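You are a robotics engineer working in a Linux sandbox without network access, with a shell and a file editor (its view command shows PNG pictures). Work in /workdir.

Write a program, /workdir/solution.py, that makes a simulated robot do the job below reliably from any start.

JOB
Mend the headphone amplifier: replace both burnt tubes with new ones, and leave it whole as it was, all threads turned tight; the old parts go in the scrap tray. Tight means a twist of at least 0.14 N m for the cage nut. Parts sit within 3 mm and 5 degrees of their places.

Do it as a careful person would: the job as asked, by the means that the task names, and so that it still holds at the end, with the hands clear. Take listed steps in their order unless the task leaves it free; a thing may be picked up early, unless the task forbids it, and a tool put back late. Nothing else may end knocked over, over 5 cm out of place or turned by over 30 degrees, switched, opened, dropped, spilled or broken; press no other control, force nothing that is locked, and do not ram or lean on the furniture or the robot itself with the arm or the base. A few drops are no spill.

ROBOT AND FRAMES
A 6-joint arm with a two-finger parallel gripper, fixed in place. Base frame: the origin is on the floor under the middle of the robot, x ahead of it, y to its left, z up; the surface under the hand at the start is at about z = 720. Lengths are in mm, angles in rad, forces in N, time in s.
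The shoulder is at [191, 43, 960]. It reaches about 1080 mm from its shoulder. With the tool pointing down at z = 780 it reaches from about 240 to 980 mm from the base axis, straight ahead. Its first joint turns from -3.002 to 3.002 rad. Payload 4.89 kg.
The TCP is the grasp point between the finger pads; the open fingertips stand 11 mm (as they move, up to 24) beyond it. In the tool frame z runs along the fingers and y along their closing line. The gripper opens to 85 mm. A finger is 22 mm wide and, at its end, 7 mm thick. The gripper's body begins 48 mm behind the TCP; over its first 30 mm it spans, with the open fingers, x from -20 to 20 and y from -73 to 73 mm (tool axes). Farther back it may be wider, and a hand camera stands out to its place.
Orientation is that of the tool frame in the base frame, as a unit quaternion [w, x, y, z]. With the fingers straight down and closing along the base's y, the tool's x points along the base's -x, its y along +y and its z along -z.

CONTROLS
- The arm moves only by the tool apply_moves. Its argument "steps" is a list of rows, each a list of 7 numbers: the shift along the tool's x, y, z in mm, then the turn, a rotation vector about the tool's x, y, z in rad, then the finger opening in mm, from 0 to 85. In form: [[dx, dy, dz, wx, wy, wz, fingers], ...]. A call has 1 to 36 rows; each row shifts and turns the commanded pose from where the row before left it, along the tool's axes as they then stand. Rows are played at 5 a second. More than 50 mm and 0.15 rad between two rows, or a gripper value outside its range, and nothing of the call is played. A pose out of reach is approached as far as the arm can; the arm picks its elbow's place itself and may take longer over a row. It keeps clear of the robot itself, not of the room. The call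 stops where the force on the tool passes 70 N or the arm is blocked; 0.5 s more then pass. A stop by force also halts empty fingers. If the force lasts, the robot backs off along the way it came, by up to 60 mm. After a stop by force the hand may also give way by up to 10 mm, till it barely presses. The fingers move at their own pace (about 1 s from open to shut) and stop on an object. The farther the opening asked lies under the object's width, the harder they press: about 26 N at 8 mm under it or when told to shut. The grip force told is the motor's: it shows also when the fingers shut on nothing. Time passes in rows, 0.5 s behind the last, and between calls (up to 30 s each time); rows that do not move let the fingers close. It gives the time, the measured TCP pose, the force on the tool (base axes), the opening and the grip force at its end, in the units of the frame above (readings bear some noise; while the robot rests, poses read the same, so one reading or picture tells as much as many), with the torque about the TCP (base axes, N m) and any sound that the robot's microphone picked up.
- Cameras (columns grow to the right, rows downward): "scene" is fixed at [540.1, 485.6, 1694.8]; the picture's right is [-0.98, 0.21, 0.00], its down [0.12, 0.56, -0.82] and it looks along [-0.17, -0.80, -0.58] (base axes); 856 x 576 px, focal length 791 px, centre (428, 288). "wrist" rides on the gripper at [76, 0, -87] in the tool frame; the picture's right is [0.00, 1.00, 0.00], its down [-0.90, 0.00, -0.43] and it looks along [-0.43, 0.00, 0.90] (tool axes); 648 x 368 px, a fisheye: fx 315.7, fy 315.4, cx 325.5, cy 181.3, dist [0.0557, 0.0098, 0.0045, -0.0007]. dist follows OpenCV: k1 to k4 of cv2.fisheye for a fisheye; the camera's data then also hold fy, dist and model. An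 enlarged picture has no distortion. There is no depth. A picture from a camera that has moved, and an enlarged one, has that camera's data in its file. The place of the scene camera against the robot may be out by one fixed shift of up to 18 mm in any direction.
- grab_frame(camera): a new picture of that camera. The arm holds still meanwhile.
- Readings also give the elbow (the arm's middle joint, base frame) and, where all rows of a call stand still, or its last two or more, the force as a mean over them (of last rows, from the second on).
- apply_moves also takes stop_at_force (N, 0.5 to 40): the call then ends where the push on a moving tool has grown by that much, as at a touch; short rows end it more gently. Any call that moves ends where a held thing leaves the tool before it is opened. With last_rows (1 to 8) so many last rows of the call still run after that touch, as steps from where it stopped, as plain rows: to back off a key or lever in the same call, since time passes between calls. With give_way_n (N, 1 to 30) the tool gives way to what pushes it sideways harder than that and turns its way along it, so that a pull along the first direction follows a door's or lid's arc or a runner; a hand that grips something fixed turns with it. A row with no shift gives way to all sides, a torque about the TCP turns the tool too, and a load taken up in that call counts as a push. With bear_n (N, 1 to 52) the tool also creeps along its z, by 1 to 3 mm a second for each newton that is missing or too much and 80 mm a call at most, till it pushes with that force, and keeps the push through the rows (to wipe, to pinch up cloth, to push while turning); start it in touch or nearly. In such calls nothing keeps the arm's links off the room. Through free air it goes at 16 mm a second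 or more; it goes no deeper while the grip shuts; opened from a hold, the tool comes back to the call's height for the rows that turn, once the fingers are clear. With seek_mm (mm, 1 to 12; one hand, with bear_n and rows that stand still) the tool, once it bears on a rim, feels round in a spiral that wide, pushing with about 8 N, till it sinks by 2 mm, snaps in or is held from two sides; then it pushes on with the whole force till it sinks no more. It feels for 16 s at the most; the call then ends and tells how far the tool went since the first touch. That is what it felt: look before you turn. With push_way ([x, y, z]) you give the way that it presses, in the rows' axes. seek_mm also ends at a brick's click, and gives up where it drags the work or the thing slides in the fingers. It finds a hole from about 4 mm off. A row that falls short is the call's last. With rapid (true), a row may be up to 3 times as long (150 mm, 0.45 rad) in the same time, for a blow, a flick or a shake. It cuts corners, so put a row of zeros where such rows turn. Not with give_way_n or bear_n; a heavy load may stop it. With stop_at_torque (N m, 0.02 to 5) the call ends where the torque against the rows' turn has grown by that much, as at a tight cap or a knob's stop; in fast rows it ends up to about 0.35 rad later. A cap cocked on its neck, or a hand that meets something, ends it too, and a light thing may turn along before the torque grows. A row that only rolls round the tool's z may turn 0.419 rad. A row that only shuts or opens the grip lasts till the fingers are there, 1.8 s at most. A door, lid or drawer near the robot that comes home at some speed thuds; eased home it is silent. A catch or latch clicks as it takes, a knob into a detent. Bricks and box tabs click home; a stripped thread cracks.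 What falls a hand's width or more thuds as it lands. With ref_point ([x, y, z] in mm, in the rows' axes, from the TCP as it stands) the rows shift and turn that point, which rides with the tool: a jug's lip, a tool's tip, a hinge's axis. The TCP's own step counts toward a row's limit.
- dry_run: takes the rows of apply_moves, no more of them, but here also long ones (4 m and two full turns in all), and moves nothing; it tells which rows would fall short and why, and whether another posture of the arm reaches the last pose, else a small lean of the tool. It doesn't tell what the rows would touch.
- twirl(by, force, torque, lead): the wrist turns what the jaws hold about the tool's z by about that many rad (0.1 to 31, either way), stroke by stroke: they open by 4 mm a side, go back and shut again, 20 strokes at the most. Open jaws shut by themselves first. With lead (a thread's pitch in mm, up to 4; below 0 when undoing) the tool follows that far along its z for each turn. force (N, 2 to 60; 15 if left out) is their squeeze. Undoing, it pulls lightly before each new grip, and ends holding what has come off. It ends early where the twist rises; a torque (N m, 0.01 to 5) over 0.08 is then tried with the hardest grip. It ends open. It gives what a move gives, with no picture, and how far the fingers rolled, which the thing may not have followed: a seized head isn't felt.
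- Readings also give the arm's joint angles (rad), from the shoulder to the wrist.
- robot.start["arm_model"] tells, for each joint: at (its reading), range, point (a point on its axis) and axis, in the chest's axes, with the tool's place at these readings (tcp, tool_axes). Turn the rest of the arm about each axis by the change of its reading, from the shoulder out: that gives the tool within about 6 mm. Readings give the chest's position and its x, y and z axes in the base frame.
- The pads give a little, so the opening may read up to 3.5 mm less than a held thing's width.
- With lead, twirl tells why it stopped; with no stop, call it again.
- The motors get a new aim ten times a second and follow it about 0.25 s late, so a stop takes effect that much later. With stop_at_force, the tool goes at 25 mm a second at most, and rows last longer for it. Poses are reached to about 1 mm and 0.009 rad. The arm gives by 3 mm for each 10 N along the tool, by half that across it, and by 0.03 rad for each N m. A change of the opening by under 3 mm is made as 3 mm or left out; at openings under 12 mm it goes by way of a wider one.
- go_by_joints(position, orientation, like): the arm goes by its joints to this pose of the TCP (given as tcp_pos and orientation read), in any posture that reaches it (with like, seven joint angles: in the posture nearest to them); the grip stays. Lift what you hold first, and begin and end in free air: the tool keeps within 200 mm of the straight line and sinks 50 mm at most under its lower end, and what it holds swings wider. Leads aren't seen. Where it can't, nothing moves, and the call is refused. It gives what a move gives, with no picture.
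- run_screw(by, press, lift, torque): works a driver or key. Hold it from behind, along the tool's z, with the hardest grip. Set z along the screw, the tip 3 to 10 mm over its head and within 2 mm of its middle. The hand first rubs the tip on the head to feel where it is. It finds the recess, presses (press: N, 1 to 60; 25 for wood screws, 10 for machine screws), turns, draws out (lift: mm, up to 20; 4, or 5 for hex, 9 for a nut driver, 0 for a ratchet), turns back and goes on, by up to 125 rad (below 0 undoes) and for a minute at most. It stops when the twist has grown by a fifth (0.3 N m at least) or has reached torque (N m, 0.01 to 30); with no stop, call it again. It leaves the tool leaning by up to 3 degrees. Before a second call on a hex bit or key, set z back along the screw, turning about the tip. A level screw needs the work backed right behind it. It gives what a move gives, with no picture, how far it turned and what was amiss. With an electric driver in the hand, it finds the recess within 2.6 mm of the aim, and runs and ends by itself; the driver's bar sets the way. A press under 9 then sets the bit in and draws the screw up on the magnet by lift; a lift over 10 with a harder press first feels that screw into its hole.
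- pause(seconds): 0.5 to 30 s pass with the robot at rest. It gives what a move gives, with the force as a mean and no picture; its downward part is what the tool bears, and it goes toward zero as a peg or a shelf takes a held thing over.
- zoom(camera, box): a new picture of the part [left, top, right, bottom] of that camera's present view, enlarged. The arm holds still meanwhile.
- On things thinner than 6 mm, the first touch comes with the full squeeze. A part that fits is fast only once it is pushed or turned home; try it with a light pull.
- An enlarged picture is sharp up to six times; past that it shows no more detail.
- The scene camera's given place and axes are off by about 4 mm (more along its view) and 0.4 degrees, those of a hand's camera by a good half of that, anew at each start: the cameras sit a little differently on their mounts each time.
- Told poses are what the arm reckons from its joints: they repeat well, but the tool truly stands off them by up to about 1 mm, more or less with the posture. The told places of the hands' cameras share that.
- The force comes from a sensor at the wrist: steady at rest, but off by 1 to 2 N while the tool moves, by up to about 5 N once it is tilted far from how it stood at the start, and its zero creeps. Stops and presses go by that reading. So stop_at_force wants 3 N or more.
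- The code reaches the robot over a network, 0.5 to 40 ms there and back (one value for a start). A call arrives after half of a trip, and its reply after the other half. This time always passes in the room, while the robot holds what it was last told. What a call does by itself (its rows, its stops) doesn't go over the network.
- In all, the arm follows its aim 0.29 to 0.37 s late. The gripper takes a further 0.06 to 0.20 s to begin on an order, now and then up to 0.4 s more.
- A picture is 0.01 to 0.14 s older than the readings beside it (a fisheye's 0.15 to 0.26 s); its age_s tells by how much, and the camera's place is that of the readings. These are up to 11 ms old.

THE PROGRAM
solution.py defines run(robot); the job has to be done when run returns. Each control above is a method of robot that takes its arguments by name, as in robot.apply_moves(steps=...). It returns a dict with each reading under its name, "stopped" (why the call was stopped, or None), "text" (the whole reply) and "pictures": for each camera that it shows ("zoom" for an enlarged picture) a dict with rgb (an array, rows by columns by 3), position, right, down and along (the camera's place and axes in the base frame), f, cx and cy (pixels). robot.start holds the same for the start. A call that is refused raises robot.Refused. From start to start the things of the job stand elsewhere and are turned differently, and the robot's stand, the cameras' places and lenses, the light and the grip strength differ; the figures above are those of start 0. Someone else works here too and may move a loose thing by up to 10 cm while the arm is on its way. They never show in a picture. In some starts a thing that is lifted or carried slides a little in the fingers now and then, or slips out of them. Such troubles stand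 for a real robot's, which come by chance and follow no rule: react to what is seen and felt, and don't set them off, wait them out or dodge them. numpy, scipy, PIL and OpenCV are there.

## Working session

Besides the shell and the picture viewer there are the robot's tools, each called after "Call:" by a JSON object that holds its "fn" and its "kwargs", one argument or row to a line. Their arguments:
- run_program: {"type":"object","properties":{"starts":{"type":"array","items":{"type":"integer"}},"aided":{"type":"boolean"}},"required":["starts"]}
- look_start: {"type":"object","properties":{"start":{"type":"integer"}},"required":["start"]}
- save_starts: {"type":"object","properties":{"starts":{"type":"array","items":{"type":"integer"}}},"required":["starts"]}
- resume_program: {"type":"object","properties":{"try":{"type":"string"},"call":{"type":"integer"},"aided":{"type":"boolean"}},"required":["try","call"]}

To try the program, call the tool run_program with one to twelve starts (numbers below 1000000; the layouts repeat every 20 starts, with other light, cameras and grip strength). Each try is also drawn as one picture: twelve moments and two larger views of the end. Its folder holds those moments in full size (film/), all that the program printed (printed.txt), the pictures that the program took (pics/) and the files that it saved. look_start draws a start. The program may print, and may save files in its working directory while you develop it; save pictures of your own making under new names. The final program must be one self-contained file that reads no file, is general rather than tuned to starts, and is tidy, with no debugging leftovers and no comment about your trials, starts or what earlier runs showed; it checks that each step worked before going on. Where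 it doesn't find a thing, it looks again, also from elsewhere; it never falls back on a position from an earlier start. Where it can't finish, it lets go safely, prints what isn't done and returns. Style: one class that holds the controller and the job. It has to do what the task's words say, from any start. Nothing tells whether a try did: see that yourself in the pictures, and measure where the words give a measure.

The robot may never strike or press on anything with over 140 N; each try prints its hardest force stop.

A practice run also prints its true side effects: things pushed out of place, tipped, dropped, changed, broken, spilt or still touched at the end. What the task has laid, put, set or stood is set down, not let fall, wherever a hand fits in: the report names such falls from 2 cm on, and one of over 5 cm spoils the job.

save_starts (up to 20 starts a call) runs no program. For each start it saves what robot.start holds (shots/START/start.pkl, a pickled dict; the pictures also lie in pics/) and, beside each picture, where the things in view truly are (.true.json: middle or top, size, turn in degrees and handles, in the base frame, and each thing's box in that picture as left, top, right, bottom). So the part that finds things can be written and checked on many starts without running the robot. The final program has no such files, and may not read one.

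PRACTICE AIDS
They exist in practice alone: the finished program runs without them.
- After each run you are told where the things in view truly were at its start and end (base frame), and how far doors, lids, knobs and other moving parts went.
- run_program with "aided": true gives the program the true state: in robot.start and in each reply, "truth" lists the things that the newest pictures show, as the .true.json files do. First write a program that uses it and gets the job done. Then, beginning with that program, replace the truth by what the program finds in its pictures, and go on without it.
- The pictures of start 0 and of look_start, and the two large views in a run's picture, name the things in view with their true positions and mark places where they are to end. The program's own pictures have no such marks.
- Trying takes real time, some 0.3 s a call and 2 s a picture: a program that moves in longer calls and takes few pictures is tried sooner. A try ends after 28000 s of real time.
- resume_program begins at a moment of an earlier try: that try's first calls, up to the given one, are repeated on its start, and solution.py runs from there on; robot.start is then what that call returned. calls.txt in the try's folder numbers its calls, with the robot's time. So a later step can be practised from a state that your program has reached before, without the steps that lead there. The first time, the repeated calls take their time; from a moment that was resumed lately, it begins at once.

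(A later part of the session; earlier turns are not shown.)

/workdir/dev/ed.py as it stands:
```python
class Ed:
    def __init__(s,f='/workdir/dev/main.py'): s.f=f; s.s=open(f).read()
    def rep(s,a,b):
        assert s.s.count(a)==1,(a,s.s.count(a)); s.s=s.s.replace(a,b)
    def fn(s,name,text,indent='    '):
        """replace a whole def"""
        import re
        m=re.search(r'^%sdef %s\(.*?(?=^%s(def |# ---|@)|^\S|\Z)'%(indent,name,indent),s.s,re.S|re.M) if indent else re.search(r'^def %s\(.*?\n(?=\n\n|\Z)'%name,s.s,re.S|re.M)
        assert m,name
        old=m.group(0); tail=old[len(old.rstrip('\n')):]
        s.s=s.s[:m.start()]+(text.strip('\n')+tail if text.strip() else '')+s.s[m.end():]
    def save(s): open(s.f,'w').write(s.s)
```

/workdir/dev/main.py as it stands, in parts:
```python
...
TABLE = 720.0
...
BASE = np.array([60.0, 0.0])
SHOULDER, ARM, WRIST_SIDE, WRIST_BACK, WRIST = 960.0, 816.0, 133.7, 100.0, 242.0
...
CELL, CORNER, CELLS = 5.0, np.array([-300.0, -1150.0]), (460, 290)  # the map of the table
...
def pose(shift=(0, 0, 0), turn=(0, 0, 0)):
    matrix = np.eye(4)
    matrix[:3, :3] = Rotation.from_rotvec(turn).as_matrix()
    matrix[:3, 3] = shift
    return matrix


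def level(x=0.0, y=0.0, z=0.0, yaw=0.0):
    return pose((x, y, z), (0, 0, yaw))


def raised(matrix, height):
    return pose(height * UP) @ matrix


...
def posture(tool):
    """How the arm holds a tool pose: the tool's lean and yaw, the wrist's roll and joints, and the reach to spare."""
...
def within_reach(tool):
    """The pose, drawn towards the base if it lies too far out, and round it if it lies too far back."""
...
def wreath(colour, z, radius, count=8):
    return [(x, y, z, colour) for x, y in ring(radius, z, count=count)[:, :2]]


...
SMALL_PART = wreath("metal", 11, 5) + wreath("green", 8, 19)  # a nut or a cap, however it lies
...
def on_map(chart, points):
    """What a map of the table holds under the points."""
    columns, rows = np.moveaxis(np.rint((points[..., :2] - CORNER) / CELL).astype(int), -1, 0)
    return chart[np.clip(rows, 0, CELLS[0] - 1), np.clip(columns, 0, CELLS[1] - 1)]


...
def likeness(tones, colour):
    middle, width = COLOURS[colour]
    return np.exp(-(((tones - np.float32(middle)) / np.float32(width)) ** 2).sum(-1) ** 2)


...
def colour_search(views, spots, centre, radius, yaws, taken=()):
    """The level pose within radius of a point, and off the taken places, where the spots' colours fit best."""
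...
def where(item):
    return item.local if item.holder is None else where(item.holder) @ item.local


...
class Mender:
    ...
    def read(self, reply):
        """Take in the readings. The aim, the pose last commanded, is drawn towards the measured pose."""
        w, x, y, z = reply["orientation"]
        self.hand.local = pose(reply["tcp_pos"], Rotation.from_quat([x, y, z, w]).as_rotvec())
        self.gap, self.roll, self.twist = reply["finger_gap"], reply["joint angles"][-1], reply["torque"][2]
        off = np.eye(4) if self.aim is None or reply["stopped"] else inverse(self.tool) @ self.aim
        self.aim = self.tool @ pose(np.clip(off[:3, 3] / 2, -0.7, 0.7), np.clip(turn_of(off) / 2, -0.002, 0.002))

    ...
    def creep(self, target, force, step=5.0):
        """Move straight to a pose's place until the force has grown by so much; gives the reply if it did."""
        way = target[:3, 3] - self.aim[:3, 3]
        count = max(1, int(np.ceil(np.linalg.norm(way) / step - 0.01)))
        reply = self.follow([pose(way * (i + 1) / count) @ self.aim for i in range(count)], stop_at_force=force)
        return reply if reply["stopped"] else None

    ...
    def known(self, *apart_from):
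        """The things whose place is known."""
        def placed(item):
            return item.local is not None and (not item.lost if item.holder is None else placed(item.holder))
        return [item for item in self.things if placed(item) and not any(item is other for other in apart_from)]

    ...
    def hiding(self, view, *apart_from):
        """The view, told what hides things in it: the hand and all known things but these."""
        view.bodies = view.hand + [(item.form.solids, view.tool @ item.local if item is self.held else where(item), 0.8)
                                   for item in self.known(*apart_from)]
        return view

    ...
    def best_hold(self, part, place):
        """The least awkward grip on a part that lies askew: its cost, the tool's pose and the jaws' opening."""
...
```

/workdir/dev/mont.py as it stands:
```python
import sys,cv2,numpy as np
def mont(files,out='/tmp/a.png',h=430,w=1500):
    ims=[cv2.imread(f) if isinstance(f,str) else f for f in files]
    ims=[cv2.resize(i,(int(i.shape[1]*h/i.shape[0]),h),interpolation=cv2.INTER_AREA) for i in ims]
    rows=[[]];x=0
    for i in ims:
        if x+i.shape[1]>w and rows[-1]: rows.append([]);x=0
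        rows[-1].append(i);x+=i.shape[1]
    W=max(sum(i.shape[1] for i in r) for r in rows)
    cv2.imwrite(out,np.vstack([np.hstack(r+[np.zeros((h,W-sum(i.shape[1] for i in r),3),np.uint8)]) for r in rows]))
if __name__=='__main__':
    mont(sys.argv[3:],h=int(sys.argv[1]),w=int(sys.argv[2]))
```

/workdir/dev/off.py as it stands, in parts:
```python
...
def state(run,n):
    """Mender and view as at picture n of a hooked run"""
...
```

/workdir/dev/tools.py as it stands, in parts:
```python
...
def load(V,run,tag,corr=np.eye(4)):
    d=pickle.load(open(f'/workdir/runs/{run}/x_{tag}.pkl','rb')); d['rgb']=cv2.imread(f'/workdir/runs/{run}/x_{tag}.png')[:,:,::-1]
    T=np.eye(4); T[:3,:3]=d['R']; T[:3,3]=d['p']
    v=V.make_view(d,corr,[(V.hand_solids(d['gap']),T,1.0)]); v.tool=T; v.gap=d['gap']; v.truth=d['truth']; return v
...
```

View /tmp/a.png

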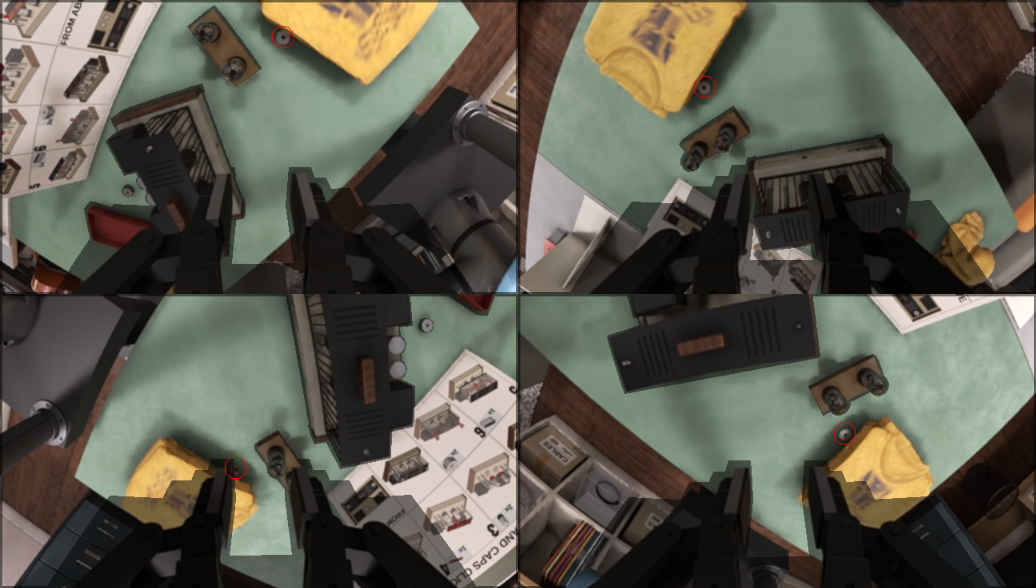

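```bash
cd /workdir; cat > /tmp/e45.py <<'E'
import sys; sys.path.insert(0,'/workdir/dev')
from ed import Ed
e=Ed()
e.rep('''def likeness(tones, colour):
''','''def likeness(tones, colour):
    if colour == "not green":
        return 1 - likeness(tones, "green")
''')
e.rep('''SMALL_PART = wreath("metal", 11, 5) + wreath("green", 8, 19)  # a nut or a cap, however it lies''',
'''SMALL_PART = wreath("not green", 9, 5.5, 12) + wreath("metal", 11, 5, 5) + wreath("green", 8, 19)  # however it lies''')
e.rep('''def colour_search(views, spots, centre, radius, yaws, taken=()):
    """The level pose within radius of a point, and off the taken places, where the spots' colours fit best."""''','''def colour_search(views, spots, centre, radius, yaws, taken, region=np.ones(CELLS, bool)):
    """The level pose near a point, off the taken places and in a region of the map, where the colours fit best."""''')
e.rep("    allowed = np.hypot(xs - centre[0], ys - centre[1]) <= radius\n","    allowed = (np.hypot(xs - centre[0], ys - centre[1]) <= radius) & on_map(region, np.dstack([xs, ys]))\n")
e.rep('''        for _ in range(4):
            taken.append(colour_search(views, SMALL_PART, (*part.local[:2, 3], TABLE), 350, [0.0], taken))
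''','''        region = (self.inland > 5) & (self.off_clutter > 0)
        for _ in range(5):
            taken.append(colour_search(views, SMALL_PART, (*part.local[:2, 3], TABLE), 350, [0.0], taken, region))
''')
e.rep("share > 0.42","share > 0.39")
e.save()
E
python3 /tmp/e45.py; cat > /tmp/t42.py <<'E'
import sys,re,ast; sys.path.insert(0,'/workdir/dev')
from off import *
import main
C=[]
for f in sorted(glob.glob('/workdir/runs/0[12][90]_*/log.txt')):
    run=f.split('/')[-2]
    if run[:3] not in('019','020'): continue
    pics=sorted(int(p[-8:-4]) for p in glob.glob(f[:-7]+'v*.pkl')); k=0
    for l in open(f):
        if '> locate_small' in l:
            k+=1
            if k>8 or (run in('019_start13','020_start3') and k>3): break
            n=int(l.split()[0]); ns=[p for p in pics if p>n][:4]; S=[state(run,p) for p in ns]; m=S[-1][0]; vs=[m.hiding(v) for _,v in S]
            part=[t for t in m.things if t.name==l.split('locate_small')[1].strip() and t.lost][-1]
            kn=[where(t)[:2,3] for t in m.known() if t.name==part.name]
            T=[np.array(t['centre']) for v in vs for t in v.truth if t['name'].endswith(part.name) and 'centre' in t and all(np.linalg.norm(t['centre'][:2]-q)>8 for q in kn) and t['centre'][2]<740]
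            if not T: print(run,n,'no truth'); continue
            T=min(T,key=lambda t:np.linalg.norm(t[:2]-part.local[:2,3]))
            for v in vs: del v.gx,v.gy,v.rgb
            C.append((run,n,vs,part.local[:2,3],[where(i) for i in m.known()],(m.inland>5)&(m.off_clutter>0),T))
for spots in (SMALL_PART,wreath("not green",9,5.5,8)+wreath("metal",11,5,6)+wreath("green",8,19),wreath("not green",9,5.5,12)+wreath("metal",11,5,4)+wreath("green",8,17,12)):
    out=[]
    for run,n,vs,c,taken,region,T in C:
        taken=list(taken); r='X'
        for k in range(5):
            taken.append(colour_search(vs,spots,(*c,TABLE),350,[0.],taken,region)); d=np.linalg.norm(taken[-1][:2,3]-T[:2])
            if d<7.5: r=k; break
        if r!=0: out.append((run,n,r))
    print(len(C),out)
E
time python3 /tmp/t42.py
```

```text
65 [('019_start12', 152, 1), ('019_start12', 206, 1), ('019_start12', 237, 2), ('019_start14', 171, 'X'), ('019_start14', 213, 'X'), ('019_start14', 255, 'X'), ('020_start3', 178, 'X')]
65 [('019_start12', 152, 1), ('019_start12', 206, 1), ('019_start12', 237, 2), ('019_start14', 171, 'X'), ('019_start14', 213, 'X'), ('019_start14', 255, 'X'), ('020_start3', 178, 'X')]
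65 [('019_start12', 206, 1), ('019_start12', 237, 1), ('019_start14', 171, 'X'), ('019_start14', 213, 'X'), ('019_start14', 255, 'X'), ('020_start3', 178, 'X')]
real	1m5.841s
user	1m8.589s
sys	0m2.099s
```

```bash
cd /workdir; grep -h REACH runs/*/log.txt | sed -E 's/.*(row [0-9]+: [^;]*);.*\)\] /\1 /' | sort | uniq | cut -c1-130 | head -12; cat > /tmp/t43.py <<'E'
import sys,re; sys.path.insert(0,'/workdir/dev')
from off import *
m,v=state('020_start18',111); part=m.nuts[0]
P=level(270.44,-459.9,731,np.arctan2(-.74,-.67))@pose(turn=(np.pi/2,0,0)); print(P[:3,2])
c,T,w=m.best_hold(part,P)
for b in (0,70,90):
    A=posture(T@level(z=-70)@np.eye(4) if b==70 else raised(T@level(z=-70),b/4.5) if b else T); print(c,A.joints.round(),A.spare,A.bearing,np.linalg.norm(A.joints[2]-[*BASE,SHOULDER]))
s=pickle.load(open('/workdir/shots/0/start.pkl','rb')); print([ (j['range'],j['point']) for j in s['arm_model']['joints']] if 'joints' in s['arm_model'] else s['arm_model'])
E
python3 /tmp/t43.py
```

```text
row 1: the arm would meet the robot's body [-1.887, 0.405, 0.0, 2.775, 3.526, 0.834, -1.075]
row 2: joint 3 at its end (1 is at the shoulder) [0.885, 1.332, 0.0, 0.042, 0.88, 1.951, -2.157]
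row 3: joint 3 at its end (1 is at the shoulder) [-0.3, 1.269, 0.0, 0.021, 0.817, 1.464, -1.372]
row 4: joint 3 at its end (1 is at the shoulder) [-0.244, 1.246, 0.0, 0.037, 1.002, 1.646, 2.911]
row 4: joint 3 at its end (1 is at the shoulder) [-0.3, 1.279, 0.0, 0.021, 0.824, 1.464, -1.374]
row 4: joint 3 at its end (1 is at the shoulder) [0.885, 1.309, 0.0, 0.019, 0.841, 1.953, -2.162]
row 4: joint 3 at its end (1 is at the shoulder) [0.885, 1.326, 0.0, 0.019, 0.852, 1.953, -2.161]
row 4: the arm would meet the robot's body [-1.887, 0.405, 0.0, 2.775, 3.526, 0.834, -1.075]
row 5: joint 6 at its end (1 is at the shoulder) [-1.791, 0.241, 0.0, 2.065, 2.353, 1.004, -3.063]
row 5: joint 6 at its end (1 is at the shoulder) [-1.812, 0.148, 0.0, 2.047, 2.244, 1.016, -3.058]
row 5: joint 6 at its end (1 is at the shoulder) [-1.824, 0.11, 0.0, 2.035, 2.19, 1.018, -3.063]
row 5: joint 6 at its end (1 is at the shoulder) [-1.838, 0.077, 0.0, 2.021, 2.14, 1.019, -3.068]
[-0.74  0.67  0.  ]
564.8573205174641 [[ 122. -326.  915.]
 [ 142. -239.  870.]
 [  12. -209.  870.]] 43.56749591213338 -1.7966403447804233 232.29713060828365
564.8573205174641 [[  85. -292.  964.]
 [ 121. -205.  931.]
 [  -3. -154.  931.]] 0.9096553828469496 -1.9586143017396156 169.11363462889057
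564.8573205174641 [[  85. -292.  984.]
 [ 121. -205.  951.]
 [  -3. -154.  951.]] 0.9096553828469496 -1.9586143017396156 166.81566359745145
{'at': [-1.25734, -0.25045, 0.0, 1.6996, 1.4488, 1.56992, -1.25751], 'range': [[-2.96706, 2.96706], [-1.65806, 1.95477], [0.0, 0.0], [0.03491, 2.86234], [-1.15192, 4.76475], [-2.96706, 2.96706], [-3.05433, 3.05433]], 'point': [[60.0, 0.0, 0.0], [191.3, 42.6, 0.0], [191.3, 42.6, 0.0], [34.2, 102.4, 411.7], [154.2, -267.8, 459.3], [275.0, -228.6, 459.3], [305.9, -323.7, 359.3]], 'axis': [[0.0, 0.0, 1.0], [0.9513, 0.3084, 0.0], [0.0, 0.0, 0.0], [0.9513, 0.3084, 0.0], [-0.9513, -0.3084, 0.0], [-0.3084, 0.9513, 0.0004], [0.0007, 0.0006, -1.0]], 'slides': [False, False, False, False, False, False, False], 'tcp': [306.0, -323.6, 217.2], 'tool_axes': [[-1.0, -0.0002, -0.0007], [-0.0002, 1.0, 0.0006], [0.0007, 0.0006, -1.0]]}
```

```bash
cd /workdir; cat > /tmp/e46.py <<'E'
import sys; sys.path.insert(0,'/workdir/dev')
from ed import Ed
e=Ed()
e.rep('''    spare = min(ARM - np.linalg.norm(joints[2] - shoulder), out - 260)
''','''    reach = np.linalg.norm(joints[2] - shoulder)
    spare = min(ARM - reach, reach - 220, out - 260)
''')
e.rep('''        self.creep(within_reach(self.aim @ level(z=-rise)), 30)
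''','''        with contextlib.suppress(RuntimeError):
            self.creep(within_reach(self.aim @ level(z=-rise)), 30)
''')
e.rep("import itertools\n","import contextlib\nimport itertools\n")
e.rep('''wreath("not green", 9, 5.5, 12) + wreath("metal", 11, 5, 5) + wreath("green", 8, 19)  # however it lies''','''wreath("not green", 9, 5.5, 12) + wreath("metal", 11, 5, 4) + wreath("green", 8, 17, 12)''')
e.rep("(self.off_clutter > 0)","(self.off_clutter > -12)")
e.save()
E
python3 /tmp/e46.py; sed -i 's/(m.off_clutter>0)/(m.off_clutter>-12)/; s/^for spots in .*/for spots in (SMALL_PART,):/; s/if r!=0: out.append((run,n,r))/if r!=0: out.append((run,n,r,on_map(region,T),[(t[:2,3]-T[:2]).round() for t in taken[-5:]] if r=="X" else 0))/' /tmp/t42.py; python3 /tmp/t42.py
```

```text
65 [('019_start12', 206, 1, np.True_, 0), ('019_start12', 237, 1, np.True_, 0), ('019_start14', 171, 'X', np.True_, [array([ 93., 226.]), array([ -3., 320.]), array([ 73., 244.]), array([115., 244.]), array([ 63., 254.])]), ('019_start14', 213, 'X', np.True_, [array([ 91., 226.]), array([ -1., 320.]), array([ 77., 238.]), array([113., 242.]), array([ 67., 248.])]), ('019_start14', 255, 'X', np.True_, [array([ 93., 226.]), array([ -1., 318.]), array([113., 242.]), array([ 65., 250.]), array([ 13., 304.])]), ('020_start3', 178, 'X', np.True_, [array([  68., -201.]), array([ 242., -197.]), array([  92., -199.]), array([ 204., -197.]), array([ 268., -197.])])]
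```

```bash
cd /workdir; sed -i 's/region = (self.inland > 5) \& (self.off_clutter > -12)/region = (self.inland > 5) \& (self.off_clutter > -12) \& (self.off_tall > 6)/' dev/main.py; grep -n "region = " dev/main.py; sed -i 's/(m.off_clutter>-12)/(m.off_clutter>-12)\&(m.off_tall>6)/' /tmp/t42.py; python3 /tmp/t42.py | cut -c1-900
```

```text
1023:        region = (self.inland > 5) & (self.off_clutter > -12) & (self.off_tall > 6)
65 [('019_start12', 206, 1, np.True_, 0), ('019_start12', 237, 1, np.True_, 0), ('019_start14', 171, 1, np.True_, 0), ('019_start14', 213, 1, np.True_, 0), ('019_start14', 255, 1, np.True_, 0), ('020_start3', 178, 1, np.True_, 0)]
```

```bash
cd /workdir; awk 'length>120{print NR": "$0}' dev/main.py; python3 - <<'E'
import ast,re
s=open('/workdir/dev/main.py').read(); t=ast.parse(s)
names=[n.name for n in ast.walk(t) if isinstance(n,ast.FunctionDef)]+[x.id for n in t.body if isinstance(n,ast.Assign) for tt in n.targets for x in ast.walk(tt) if isinstance(x,ast.Name)]
print([n for n in set(names) if len(re.findall(r'\b'+n+r'\b',s))<2])
for f in ast.walk(t):
    if isinstance(f,ast.FunctionDef):
        st={x.id for x in ast.walk(f) if isinstance(x,ast.Name) and isinstance(x.ctx,ast.Store)}|{a.arg for a in f.args.args}; ld={x.id for x in ast.walk(f) if isinstance(x,ast.Name) and isinstance(x.ctx,ast.Load)}
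        if st-ld-{'_','self'}: print(f.name,st-ld)
E
head -c 1500 runs/020_start1/calls.txt; grep -n "KINDS\[" dev/main.py | head
```

```text
521:         pixels, ahead = (project(view, after_moves(place, edges[:, :3] + step * edges[:, 3:], moves)) for step in (0, 1))
579:                 terms.append((*edge_offsets(view, pixels, normals, limit), limit, (shifts * normals).sum(-1).T / nudges))
663:     rests += [(pose((0, -width / 2, 11.5), (-np.pi / 2, 0, 0)) @ level(yaw=np.pi / 2), (-0.8, -0.4, 0, 0.4), (0, 1, 1, 1))]
686:     (middle @ pose(turn=(roll, lean, 0)) @ level(z=-0.4 * width * abs(roll)), width, cost + 150 * abs(lean) + 2500 * abs(roll))
687:     for x in (-70, -52, -26, 0, 26, 52, 70) for lean in (-0.5, -0.25, 0, 0.25, 0.5) for roll in (-0.3, -0.15, 0, 0.15, 0.3)
['run', '__init__']
1 1.9 s apply_moves
2 4.9 s apply_moves
3 4.9 s grab_frame
4 8.2 s apply_moves
5 8.2 s grab_frame
6 10.8 s apply_moves
7 10.8 s grab_frame
8 13.5 s apply_moves
9 13.5 s grab_frame
10 18.4 s apply_moves
11 18.4 s zoom
12 22.9 s apply_moves
13 22.9 s zoom
14 29.7 s apply_moves
15 29.7 s zoom
16 32.4 s apply_moves
17 32.4 s grab_frame
18 34.3 s apply_moves
19 34.3 s zoom
20 36.1 s apply_moves
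21 36.9 s apply_moves
22 37.7 s apply_moves
23 39.6 s apply_moves
24 41.0 s apply_moves
25 42.2 s apply_moves
26 43.5 s apply_moves
27 44.5 s apply_moves
28 45.7 s apply_moves
29 46.9 s apply_moves
30 50.0 s apply_moves
31 51.1 s apply_moves
32 52.6 s apply_moves
33 56.2 s apply_moves
34 57.4 s apply_moves
35 60.8 s apply_moves
36 62.0 s apply_moves
37 63.6 s apply_moves
38 67.3 s apply_moves
39 68.5 s apply_moves
40 71.9 s apply_moves
41 73.2 s apply_moves
42 74.8 s apply_moves
43 78.5 s apply_moves
44 79.7 s apply_moves
45 83.1 s apply_moves
46 84.4 s apply_moves
47 86.1 s apply_moves
48 89.7 s apply_moves
49 90.9 s apply_moves
50 94.3 s apply_moves
51 95.7 s apply_moves
52 97.2 s apply_moves
53 100.8 s apply_moves
54 102.0 s apply_moves
55 105.4 s apply_moves
56 106.8 s apply_moves
57 108.2 s apply_moves
58 111.8 s apply_moves
59 113.1 s apply_moves
60 116.5 s apply_moves
61 118.3 s apply_moves
62 120.0 s apply_moves
63 123.0 s apply_moves
64 124.5 s apply_moves
65 125.3 s apply_moves
66 127.3 s apply_moves
67 127.3 s grab_frame
68 131.0 s apply_moves
69 131.0 s grab_frame
70 134.9 s app678:KINDS["cage"]["attitudes"] = [(CAGE, 0, (80, 190), (0.8, 0.6))] + [
680:KINDS["retainer"]["attitudes"] = [(RETAINER_TOPPLED, s * np.pi / 2, (0, 170), (0.9, 0.7)) for s in (0, -1, 1)]
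682:KINDS["cage"]["holds"] = [(level(z=111.5), 14, 0)] + [
685:KINDS["retainer"]["holds"] = [
690:KINDS["cage nut"]["holds"], KINDS["cap"]["holds"] = small_holds(21), small_holds(16)
721:        return thing(name or kind, holder=self.amplifier, local=level(x, 0, z), seat=level(x, 0, z), **KINDS[kind])
```

```bash
cd /workdir && wc -l dev/main.py && cat dev/mk.sh && sed -n 1,420p dev/main.py
```

```text
1469 dev/main.py
#!/bin/bash
cd /workdir; if [ "$1" = final ]; then cp dev/main.py solution.py; else cat dev/main.py dev/hook.py ${1:+dev/$1.py} > solution.py; fi; python3 -m py_compile solution.py && wc -l solution.py
"""Mends the headphone amplifier: takes it apart, swaps both tubes and builds it up again.

Things are found with the hand camera by fitting their known shapes to colours and edges.
Poses are 4x4 matrices in the base frame, in mm and rad; a thing's origin is the middle of its foot.
"""
import contextlib
import itertools
from types import SimpleNamespace

import cv2
import numpy as np
from scipy.optimize import differential_evolution, least_squares
from scipy.spatial.transform import Rotation

TABLE = 720.0
UP = np.array([0.0, 0.0, 1.0])
DOWN = np.diag([-1.0, 1.0, -1.0, 1.0])  # the tool pointing down, closing along y

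# The arm: first joint's axis, shoulder height, length and the wrist's offsets.
BASE = np.array([60.0, 0.0])
SHOULDER, ARM, WRIST_SIDE, WRIST_BACK, WRIST = 960.0, 816.0, 133.7, 100.0, 242.0
SWEEP, ROLL = 1.89, 2.93  # how far the first joint turns clear of the robot's body, and how far the wrist rolls

LEAN, PLAY = 1.1, 14.0  # the hand's greatest lean; how much wider than a part the jaws open to let it go

PITCH = 1.0  # of the studs' thread
FLATS, CORNERS, FACE = 20.4, 22.1, np.pi / 4  # the octagonal nut: its widths, and the turn from flat to flat
TWIST, ENOUGH = 0.24, 0.175  # N m to which the nuts are turned, or at which the jaws may slip; 0.14 is tight
CLUTTER, TALL, LARGE = TABLE + 140, TABLE + 280, 330.0  # assumed tops of unknown things: TALL if longer than LARGE
CELL, CORNER, CELLS = 5.0, np.array([-300.0, -1150.0]), (460, 290)  # the map of the table

# Colours against the table's green: log of red/green, of blue/green and of brightness; middle and width.
COLOURS = {
    "green": ((0.0, 0.0, -0.25), (0.11, 0.1, 1.2)),
    "dark": ((0.2, 0.15, -1.2), (0.15, 0.15, 0.85)),
    "metal": ((0.19, 0.13, 0.15), (0.12, 0.12, 0.85)),
    "cream": ((0.21, 0.07, 0.2), (0.11, 0.13, 0.7)),
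    "brown": ((0.48, -0.05, -0.45), (0.2, 0.14, 0.8)),
    "red": ((1.0, 0.06, -1.0), (0.45, 0.22, 1.5)),
    "wood": ((0.35, -0.13, -0.05), (0.15, 0.16, 0.7)),
}


# ---------------------------------------------------------------- poses

def pose(shift=(0, 0, 0), turn=(0, 0, 0)):
    matrix = np.eye(4)
    matrix[:3, :3] = Rotation.from_rotvec(turn).as_matrix()
    matrix[:3, 3] = shift
    return matrix


def level(x=0.0, y=0.0, z=0.0, yaw=0.0):
    return pose((x, y, z), (0, 0, yaw))


def raised(matrix, height):
    return pose(height * UP) @ matrix


def inverse(matrix):
    return np.linalg.inv(matrix)


def apply(matrix, points):
    return np.asarray(points, float) @ matrix[:3, :3].T + matrix[:3, 3]


def turn_of(matrix):
    return Rotation.from_matrix(matrix[:3, :3]).as_rotvec()


def yaw_of(matrix):
    return np.arctan2(-matrix[0, 1], matrix[1, 1])


def apart(one, other):
    """The level distance between two poses."""
    return np.linalg.norm(one[:2, 3] - other[:2, 3])


def shift_between(one, other):
    """How far two level poses differ, a turn counted at 100 mm from the middle."""
    return max(apart(one, other), 100 * abs(wrap(yaw_of(one) - yaw_of(other))))


def wrap(angle):
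    return (angle + np.pi) % (2 * np.pi) - np.pi


def unit(vectors):
    return vectors / (np.linalg.norm(vectors, axis=-1, keepdims=True) + 1e-9)


def turns(count):
    return np.arange(count) * 2 * np.pi / count


# ---------------------------------------------------------------- the arm

def posture(tool):
    """How the arm holds a tool pose: the tool's lean and yaw, the wrist's roll and joints, and the reach to spare."""
    lean = unit(np.cross(-UP, tool[:3, 2])) * np.arccos(np.clip(-tool[2, 2], -1, 1))
    wrist, shoulder = tool[:3, 3] - WRIST * tool[:3, 2], np.array([*BASE, SHOULDER])
    x, y = wrist[:2] - BASE
    out = np.sqrt(max(x * x + y * y - WRIST_SIDE ** 2, 1))
    bearing = np.arctan2(y, x) - np.arctan2(WRIST_SIDE, out)
    side = np.array([-np.sin(bearing), np.cos(bearing), 0])
    back = unit(np.cross(side, tool[:3, 2]))
    joints = np.cumsum([wrist, WRIST_BACK * back, -WRIST_SIDE * side], axis=0)
    roll = -np.arctan2(back @ tool[:3, 1], back @ tool[:3, 0])
    yaw = bearing - roll + wrap(yaw_of(pose(turn=-lean) @ tool) - bearing + roll)
    reach = np.linalg.norm(joints[2] - shoulder)
    spare = min(ARM - reach, reach - 220, out - 260)
    return SimpleNamespace(lean=lean, bearing=bearing, yaw=yaw, roll=roll, joints=joints, spare=spare)


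def within_reach(tool):
    """The pose, drawn towards the base if it lies too far out, and round it if it lies too far back."""
    inward = pose((*5 * unit(BASE - tool[:2, 3]), 0))
    while posture(tool).spare < 12 and np.linalg.norm(tool[:2, 3] - BASE) > 500:
        tool = inward @ tool
    bearing = posture(tool).bearing
    return level(*BASE, 0, np.clip(bearing, -SWEEP, SWEEP) - bearing) @ level(*-BASE) @ tool


def swing(start, end, step):
    """Poses from start to end, round the base, eased in and out, and with the wrist's roll kept in range."""
    def coordinates(tool):
        (x, y), arm = tool[:2, 3] - BASE, posture(tool)
        return np.r_[np.arctan2(y, x), np.hypot(x, y), tool[2, 3], arm.yaw, arm.lean]

    first, change = coordinates(start), coordinates(end) - coordinates(start)
    length = np.linalg.norm(change[:3] * [first[1] + max(change[1], 0), 1, 1])
    need = max(length / step, (abs(change[3]) + np.linalg.norm(change[4:])) / 0.135)
    if need < 0.002:
        return []
    count = int(np.ceil(need + 1.6)) if need > 0.1 else 1
    pace = np.minimum(1, 0.4 * np.minimum(np.arange(1, count + 1), np.arange(count, 0, -1)))
    return [pose((*BASE + radius * np.array([np.cos(angle), np.sin(angle)]), z), lean) @ level(yaw=yaw) @ DOWN
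            for angle, radius, z, yaw, *lean in first + np.outer(np.cumsum(pace) / pace.sum(), change)]


def outlook(bearing, radius, z):
    """A tool pose from which the camera looks down and outward."""
    return within_reach(level(*BASE, z, bearing) @ level(radius) @ DOWN)


# ---------------------------------------------------------------- shapes

def line(start, end, step=3.0):
    """Edge samples, one to a row: the point and its tangent."""
    start, end = np.array(start, float), np.array(end, float)
    count = max(2, int(np.linalg.norm(end - start) / step))
    points = start + (np.arange(count)[:, None] + 0.5) / count * (end - start)
    return np.c_[points, np.tile(unit(end - start), (count, 1))]


def ring(radius, z, x=0.0, y=0.0, count=40):
    cos, sin, zero = np.cos(turns(count)), np.sin(turns(count)), np.zeros(count)
    return np.c_[x + radius * cos, y + radius * sin, z + zero, -sin, cos, zero]


def frame(half_x, half_y, z, x=0.0, y=0.0, corner=0.5, step=3.0):
    a, b = half_x - corner, half_y - corner
    return np.vstack([line((x - a, y + s * half_y, z), (x + a, y + s * half_y, z), step) for s in (-1, 1)]
                     + [line((x + s * half_x, y - b, z), (x + s * half_x, y + b, z), step) for s in (-1, 1)])


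def box(half_x, half_y, low, high, x=0.0, y=0.0):
    return x, y, half_x, half_y, low, high, False


def rod(radius, low, high, x=0.0, y=0.0):
    return x, y, radius, radius, low, high, True


def patch(colour, z, xs, ys):
    """Coloured spots, the same on both sides of x = 0."""
    return [(x, y, z, colour) for x in sorted({*xs, *(-x for x in xs)}) for y in ys]


def wreath(colour, z, radius, count=8):
    return [(x, y, z, colour) for x, y in ring(radius, z, count=count)[:, :2]]


def shape(edges, solids=(), rods=(), domes=(), spots=()):
    """Fixed edges, solids that hide and obstruct, rods and domes seen by their outline, and coloured spots."""
    return SimpleNamespace(edges=np.vstack(edges), solids=list(solids), rods=list(rods), domes=list(domes),
                           spots=list(spots))


def shifted(form, x, y, z):
    def moved(solids):
        return [(s[0] + x, s[1] + y, s[2], s[3], s[4] + z, s[5] + z, s[6]) for s in solids]
    return shape([form.edges + [x, y, z, 0, 0, 0]], moved(form.solids), moved(form.rods),
                 spots=[(u + x, v + y, w + z, colour) for u, v, w, colour in form.spots])


def joined(forms):
    """One shape out of several, the first standing on the table, with the spots that show from above."""
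    solids = [solid for form in forms for solid in form.solids]
    spots = forms[0].spots + [spot for form in forms[1:] for spot in form.spots if spot[3] != "green"]
    covered = hidden(5000 * UP, np.array([spot[:3] for spot in spots], float), [(solids, np.eye(4), -2.0)])
    return shape([form.edges for form in forms], solids, [one for form in forms for one in form.rods],
                 forms[0].domes, list(itertools.compress(spots, ~covered)))


SIDES = (-1, 1)
STUD, PIN, SOCKET = 99.0, 70.0, 32.0  # along the amplifier's x; its y runs to the back
SOCKET_RIM = shape([ring(16.5, 57), ring(10.1, 57)], [rod(16.5, 45, 57)])
PIN_TIP = shape([ring(2.8, 141.2, count=24)], [rod(2.8, 124, 141.2), rod(4.8, 45, 124)], [rod(2.8, 134, 141)])
STUD_TIP = shape([ring(1.9, 164, count=16), ring(5.4, 153.2, count=20)], [rod(3, 153, 163.3), rod(5.4, 45, 153.2)],
                 [rod(3, 157, 163)])
CHASSIS = shape(
    [frame(119.7, 79.9, 44.6, y=34.1, corner=4)]
    + [line((s * 131.7, -42, 46), (s * 131.7, 110, 46)) for s in SIDES]
    + [frame(31.4, 24.1, z, s * 77.7, 81.2, corner=5) for s in SIDES for z in (47, 96.4)]
    + [ring(12.7, 89.2, s * 18, 83.9) for s in SIDES],
    [box(119.7, 79.9, 0, 44.6, y=34.1)] + [box(6, 82, 0, 44.6, s * 125.7, 34) for s in SIDES]
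    + [box(31.4, 24.1, 45, 96.4, s * 77.7, 81.2) for s in SIDES] + [rod(12.7, 45, 89.2, s * 18, 83.9) for s in SIDES],
    spots=patch("cream", 45, (0, 55, 108), (-40, -24)) + patch("cream", 45, (0, 55), (26,))
    + patch("dark", 96, (55, 100), (66, 97)) + patch("metal", 89, (18,), (84,)) + patch("brown", 46, (126,), (-35, 30))
    + patch("green", 45, (152,), (-30, 40, 110)) + patch("green", 45, (0, 100), (-80,)))
AMPLIFIER = [CHASSIS] + [shifted(form, s * x, 0, 0) for s in SIDES
                         for form, x in ((SOCKET_RIM, SOCKET), (PIN_TIP, PIN), (STUD_TIP, STUD))]
CAGE = shape(
    [frame(114, 34, 110)] + [ring(3.6, 110, s * STUD, count=16) for s in SIDES]
    + [line((s * x, -23, 110), (s * x, 23, 110), 5) for s in SIDES for slot in range(44, 77, 8)
       for x in (slot - 1.5, slot + 1.5)],
    [box(114, 34, 0, 110), box(24, 7, 110, 132)],
    spots=patch("dark", 110, (0, 35, 75, 109), (-28, 28)) + patch("brown", 132, (0, 9, 18), (0,))
    + patch("green", 110, (0, 70), (-48, 48)) + patch("green", 110, (128,), (-15, 15)))
CAGE_TOPPLED = shape(
    [frame(114, 34, 110), frame(114, 34, 106), frame(24, 7, 132)]
    + [line((s * 24, y, 110), (s * 24, y, 132)) for s in SIDES for y in (-7, 7)]
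    + [line((-114, -34, z), (114, -34, z)) for z in (0, 9.5)]
    + [line((s * 114, -34, z), (s * 114, 34, z)) for s in SIDES for z in (0, 9.5)],
    [box(114, 34, 106, 110), box(24, 7, 110, 132)],
    [rod(1.3, 10, 104, x, -31.6) for x in np.linspace(-111.6, 111.6, 19)],
    spots=patch("dark", 108, (0, 35, 75, 109), (-28, 28)) + patch("dark", 4, (0, 35, 75, 109), (-32,))
    + patch("brown", 123, (0, 9, 18), (0,)) + patch("green", -14, (0, 70), (-32,)) + patch("green", 55, (130,), (-32,)))
NUT = shape([ring(11.1, 15), ring(3.3, 15, count=20), ring(11, 4.8), ring(6, 0, count=24), ring(3.3, 0, count=20)],
            [rod(11, 4.8, 15), rod(6, 0, 4.8)], [rod(11, 5.5, 14), rod(6, 0, 4.8)],
            spots=wreath("metal", 15, 7.5) + wreath("green", 15, 18))
CAP = shape([ring(7.95, 15), ring(8, 0.7), ring(3, 0, count=20)], [rod(8, 0, 14.5)], [rod(8, 1, 13)],
            spots=wreath("metal", 15, 4.5, 6) + [(0, 0, 15, "metal")] + wreath("green", 11, 15))
SMALL_PART = wreath("not green", 9, 5.5, 12) + wreath("metal", 11, 5, 4) + wreath("green", 8, 17, 12)
RETAINER = shape(
    [frame(82, 17, 8)] + [ring(r, 8, s * x) for s in SIDES for r, x in ((3.5, PIN), (9.8, SOCKET))],
    [box(82, 17, 0, 8)],
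    spots=patch("red", 8, (0, 16, 50, 77), (-11, 11)) + patch("green", 8, (0, 60), (-27, 27))
    + patch("green", 8, (92,), (-8, 8)))
RETAINER_TOPPLED = shape([RETAINER.edges, frame(82, 17, 0)], RETAINER.solids, spots=RETAINER.spots)
TUBE = shape([ring(4.2, 80, count=20), ring(9.25, 75.8), ring(16, 10), ring(16, 24.8)],
             [rod(9.5, 0, 10), rod(16, 10, 24.8), rod(14.4, 24.8, 66), rod(9.2, 66, 75.8)],
             [rod(16, 10, 24.8), rod(14.4, 29, 60)], [(14.7, 65.2, 62, 74)])
STAND = shape([frame(24, 60, 20)] + [ring(10.6, 20, y=s * 33, count=24) for s in SIDES], [box(24, 60, 0, 20)],
              spots=patch("wood", 20, (19,), (-54, -15, 0, 15, 54)) + patch("wood", 20, (0,), (0,))
              + patch("green", 20, (36,), (-45, 0, 45)) + patch("green", 20, (14,), (-74, 74)))
TRAY = shape([frame(54.7, 84.4, 27, corner=12), frame(52.2, 81.7, 27.5, corner=12)],
             [box(55, 85, 0, 4)] + [box(2, 85, 0, 27, x=s * 53) for s in SIDES]
             + [box(55, 2, 0, 27, y=s * 83) for s in SIDES],
             spots=patch("red", 27, (0, 46), (-76, -38, 0, 38, 76)) + patch("green", 14, (74,), (-60, 0, 60))
             + patch("green", 14, (30,), (-106, 106)))


def finger_reach(gap):
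    """How far the fingertips stand beyond the TCP."""
    return np.sqrt(57.06 ** 2 - (gap / 2 - 5) ** 2) - 32.3


def gripper(gap):
    """Fingers, links and palm as solids in the tool frame."""
    tip, inner = finger_reach(gap), gap / 2
    solids = [box(20, 45, -80, -48)]
    for side in SIDES:
        solids += [box(11, 3.8, tip - 38, tip, y=side * (inner + 3.8)),
                   box(8, 4, tip - 38, tip - 6, y=side * (inner + 11)),
                   box(14, 9, tip - 38, tip - 24, y=side * (inner + 12)),
                   box(14, 14, tip - 55, tip - 38, y=side * (inner + 17)),
                   box(20, 16 + inner / 4, -62, tip - 44, y=side * (28 + inner * 0.45))]
    return solids


WRIST_AND_CAMERA = [rod(44, -300, -80), box(32, 24, -115, -72, x=70)]


def points_in(solids, step=9.0):
    """Points that fill the solids."""
    found = []
    for x, y, half_x, half_y, low, high, is_round in solids:
        spans = (-half_x, half_x), (-half_y, half_y), (low, high)
        points = np.array(list(itertools.product(*(np.linspace(a, b, min(2 + int((b - a) / step), 7))
                                                   for a, b in spans))))
        if is_round:
            points[:, :2] *= half_x / np.maximum(np.hypot(points[:, :1], points[:, 1:2]), half_x)
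        found.append(points + [x, y, 0])
    return np.vstack(found)


def clearance(points, solid):
    """How near the points come to a solid, or to the space under it."""
    x, y, half_x, half_y, _, high, is_round = solid
    across = np.abs(points[:, :2] - (x, y))
    beside = np.hypot(*across.T) - half_x if is_round else (across - (half_x, half_y)).max(1)
    return np.maximum(beside, points[:, 2] - high).min()


def outline(form, eye):
    """The edge samples of a shape as seen from a point given in its own frame."""
    found = [form.edges]
    for x, y, radius, _, low, high, _ in form.rods:
        distance = np.hypot(eye[0] - x, eye[1] - y)
        if distance > 1.2 * radius:
            for side in SIDES:
                angle = np.arctan2(eye[1] - y, eye[0] - x) + side * np.arccos(radius / distance)
                u, v = x + radius * np.cos(angle), y + radius * np.sin(angle)
                found.append(line((u, v, low), (u, v, high), max(1.2, (high - low) / 10)))
    for radius, z, low, high in form.domes:
        sight = eye - z * UP
        distance = np.linalg.norm(sight)
        across = unit(np.cross(sight, [0.01, 1, 0.01]))
        axes = np.array([across, np.cross(sight / distance, across), sight / distance])
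        rim = ring(radius * np.sqrt(1 - (radius / distance) ** 2), radius ** 2 / distance, count=56)
        rim = np.c_[rim[:, :3] @ axes + z * UP, rim[:, 3:] @ axes]
        found.append(rim[(rim[:, 2] >= low) & (rim[:, 2] <= high)])
    return np.vstack(found)


def hidden(eye, points, bodies):
    """Which points lie behind or in the bodies, (solids, pose, growth) each, seen from the eye."""
    result = np.zeros(len(points), bool)
    for solids, place, grow in bodies:
        back = inverse(place)
        start = apply(back, eye)
        rays = apply(back, points) - start + 1e-9
        for x, y, half_x, half_y, low, high, is_round in solids:
            one = (np.array([x - half_x, y - half_y, low]) - grow - start) / rays
            two = (np.array([x + half_x, y + half_y, high]) + grow - start) / rays
            enter, leave = np.minimum(one, two).max(1), np.maximum(one, two).min(1)
            if is_round:
                offset = start[:2] - (x, y)
                a, b = (rays[:, :2] ** 2).sum(1), rays[:, :2] @ offset
                root = np.sqrt(np.maximum(b * b - a * (offset @ offset - (half_x + grow) ** 2), 0))
                enter, leave = np.maximum(enter, (-b - root) / a), np.minimum(leave, (-b + root) / a)
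            result |= (enter < leave) & (enter < 1) & (leave > 0)
    return result


# ---------------------------------------------------------------- pictures

def table_green(picture):
    """The colour of the table top, which is the white balance for all other colours."""
    rgb = np.asarray(picture["rgb"], float)[::3, ::3].reshape(-1, 3)
    red, green, blue = rgb.T
    top = (green > 1.08 * red) & (green > blue) & (green > 45)
    return np.median(rgb[top], 0) if top.sum() > 500 else None


def make_view(picture, mount, green):
    """A picture with its camera's pose and model, its colours and their gradients."""
    told = np.eye(4)
    axes = np.array([picture["right"], picture["down"], picture["along"]], float).T
    told[:3, :3], told[:3, 3] = Rotation.from_matrix(axes).as_matrix(), picture["position"]
    rgb = np.asarray(picture["rgb"], np.float32)
    soft = cv2.GaussianBlur(np.log(rgb + 25), (0, 0), 1.0)
    tone = np.log((cv2.GaussianBlur(rgb, (0, 0), 0.8) + 8) / (green + 8)).astype(np.float32)
    return SimpleNamespace(camera=told @ mount, dist=picture.get("dist"), size=np.array(rgb.shape[1::-1]), bodies=[],
                           focal=np.array([picture["f"], picture.get("fy", picture["f"])]),
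                           centre=np.array([picture["cx"], picture["cy"]]) - 0.5,
                           tone=tone @ np.float32([[1, 0, 0], [-1, -1, 1], [0, 1, 0]]),
                           gx=cv2.Sobel(soft, -1, 1, 0, scale=1 / 8), gy=cv2.Sobel(soft, -1, 0, 1, scale=1 / 8))


def among(view, bodies):
    """The view, with these bodies hiding things as well."""
    return SimpleNamespace(**{**vars(view), "bodies": view.bodies + bodies})


def project(view, points, camera=None):
    camera = view.camera if camera is None else camera
    local = (points - camera[:3, 3]) @ camera[:3, :3]
    if view.dist is None:
        flat = local[..., :2] / np.maximum(local[..., 2:], 1e-3)
    else:
        radius = np.linalg.norm(local[..., :2], axis=-1, keepdims=True) + 1e-9
        angle = np.minimum(np.arctan2(radius, local[..., 2:]), 1.5)
        flat = local[..., :2] / radius * angle * np.polyval([*view.dist[::-1], 1], angle ** 2)
    return flat * view.focal + view.centre


def in_picture(view, pixels):
    return ((pixels >= 3) & (pixels < view.size - 4)).all(-1)


def sample(image, pixels):
    pixels = np.clip(pixels, -1e4, 1e4).astype(np.float32)
    return cv2.remap(image, pixels[..., 0], pixels[..., 1], cv2.INTER_LINEAR)


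def on_map(chart, points):
    """What a map of the table holds under the points."""
    columns, rows = np.moveaxis(np.rint((points[..., :2] - CORNER) / CELL).astype(int), -1, 0)
    return chart[np.clip(rows, 0, CELLS[0] - 1), np.clip(columns, 0, CELLS[1] - 1)]


def depth_in(region):
    """How far each cell of a map lies inside a region; below zero outside it."""
    inside, outside = (cv2.distanceTransform(np.uint8(side), cv2.DIST_L2, 3) for side in (region > 0, region == 0))
    return CELL * (np.minimum(inside, 200) - np.minimum(outside, 200))


def likeness(tones, colour):
    if colour == "not green":
        return 1 - likeness(tones, "green")
    middle, width = COLOURS[colour]
    return np.exp(-(((tones - np.float32(middle)) / np.float32(width)) ** 2).sum(-1) ** 2)
```

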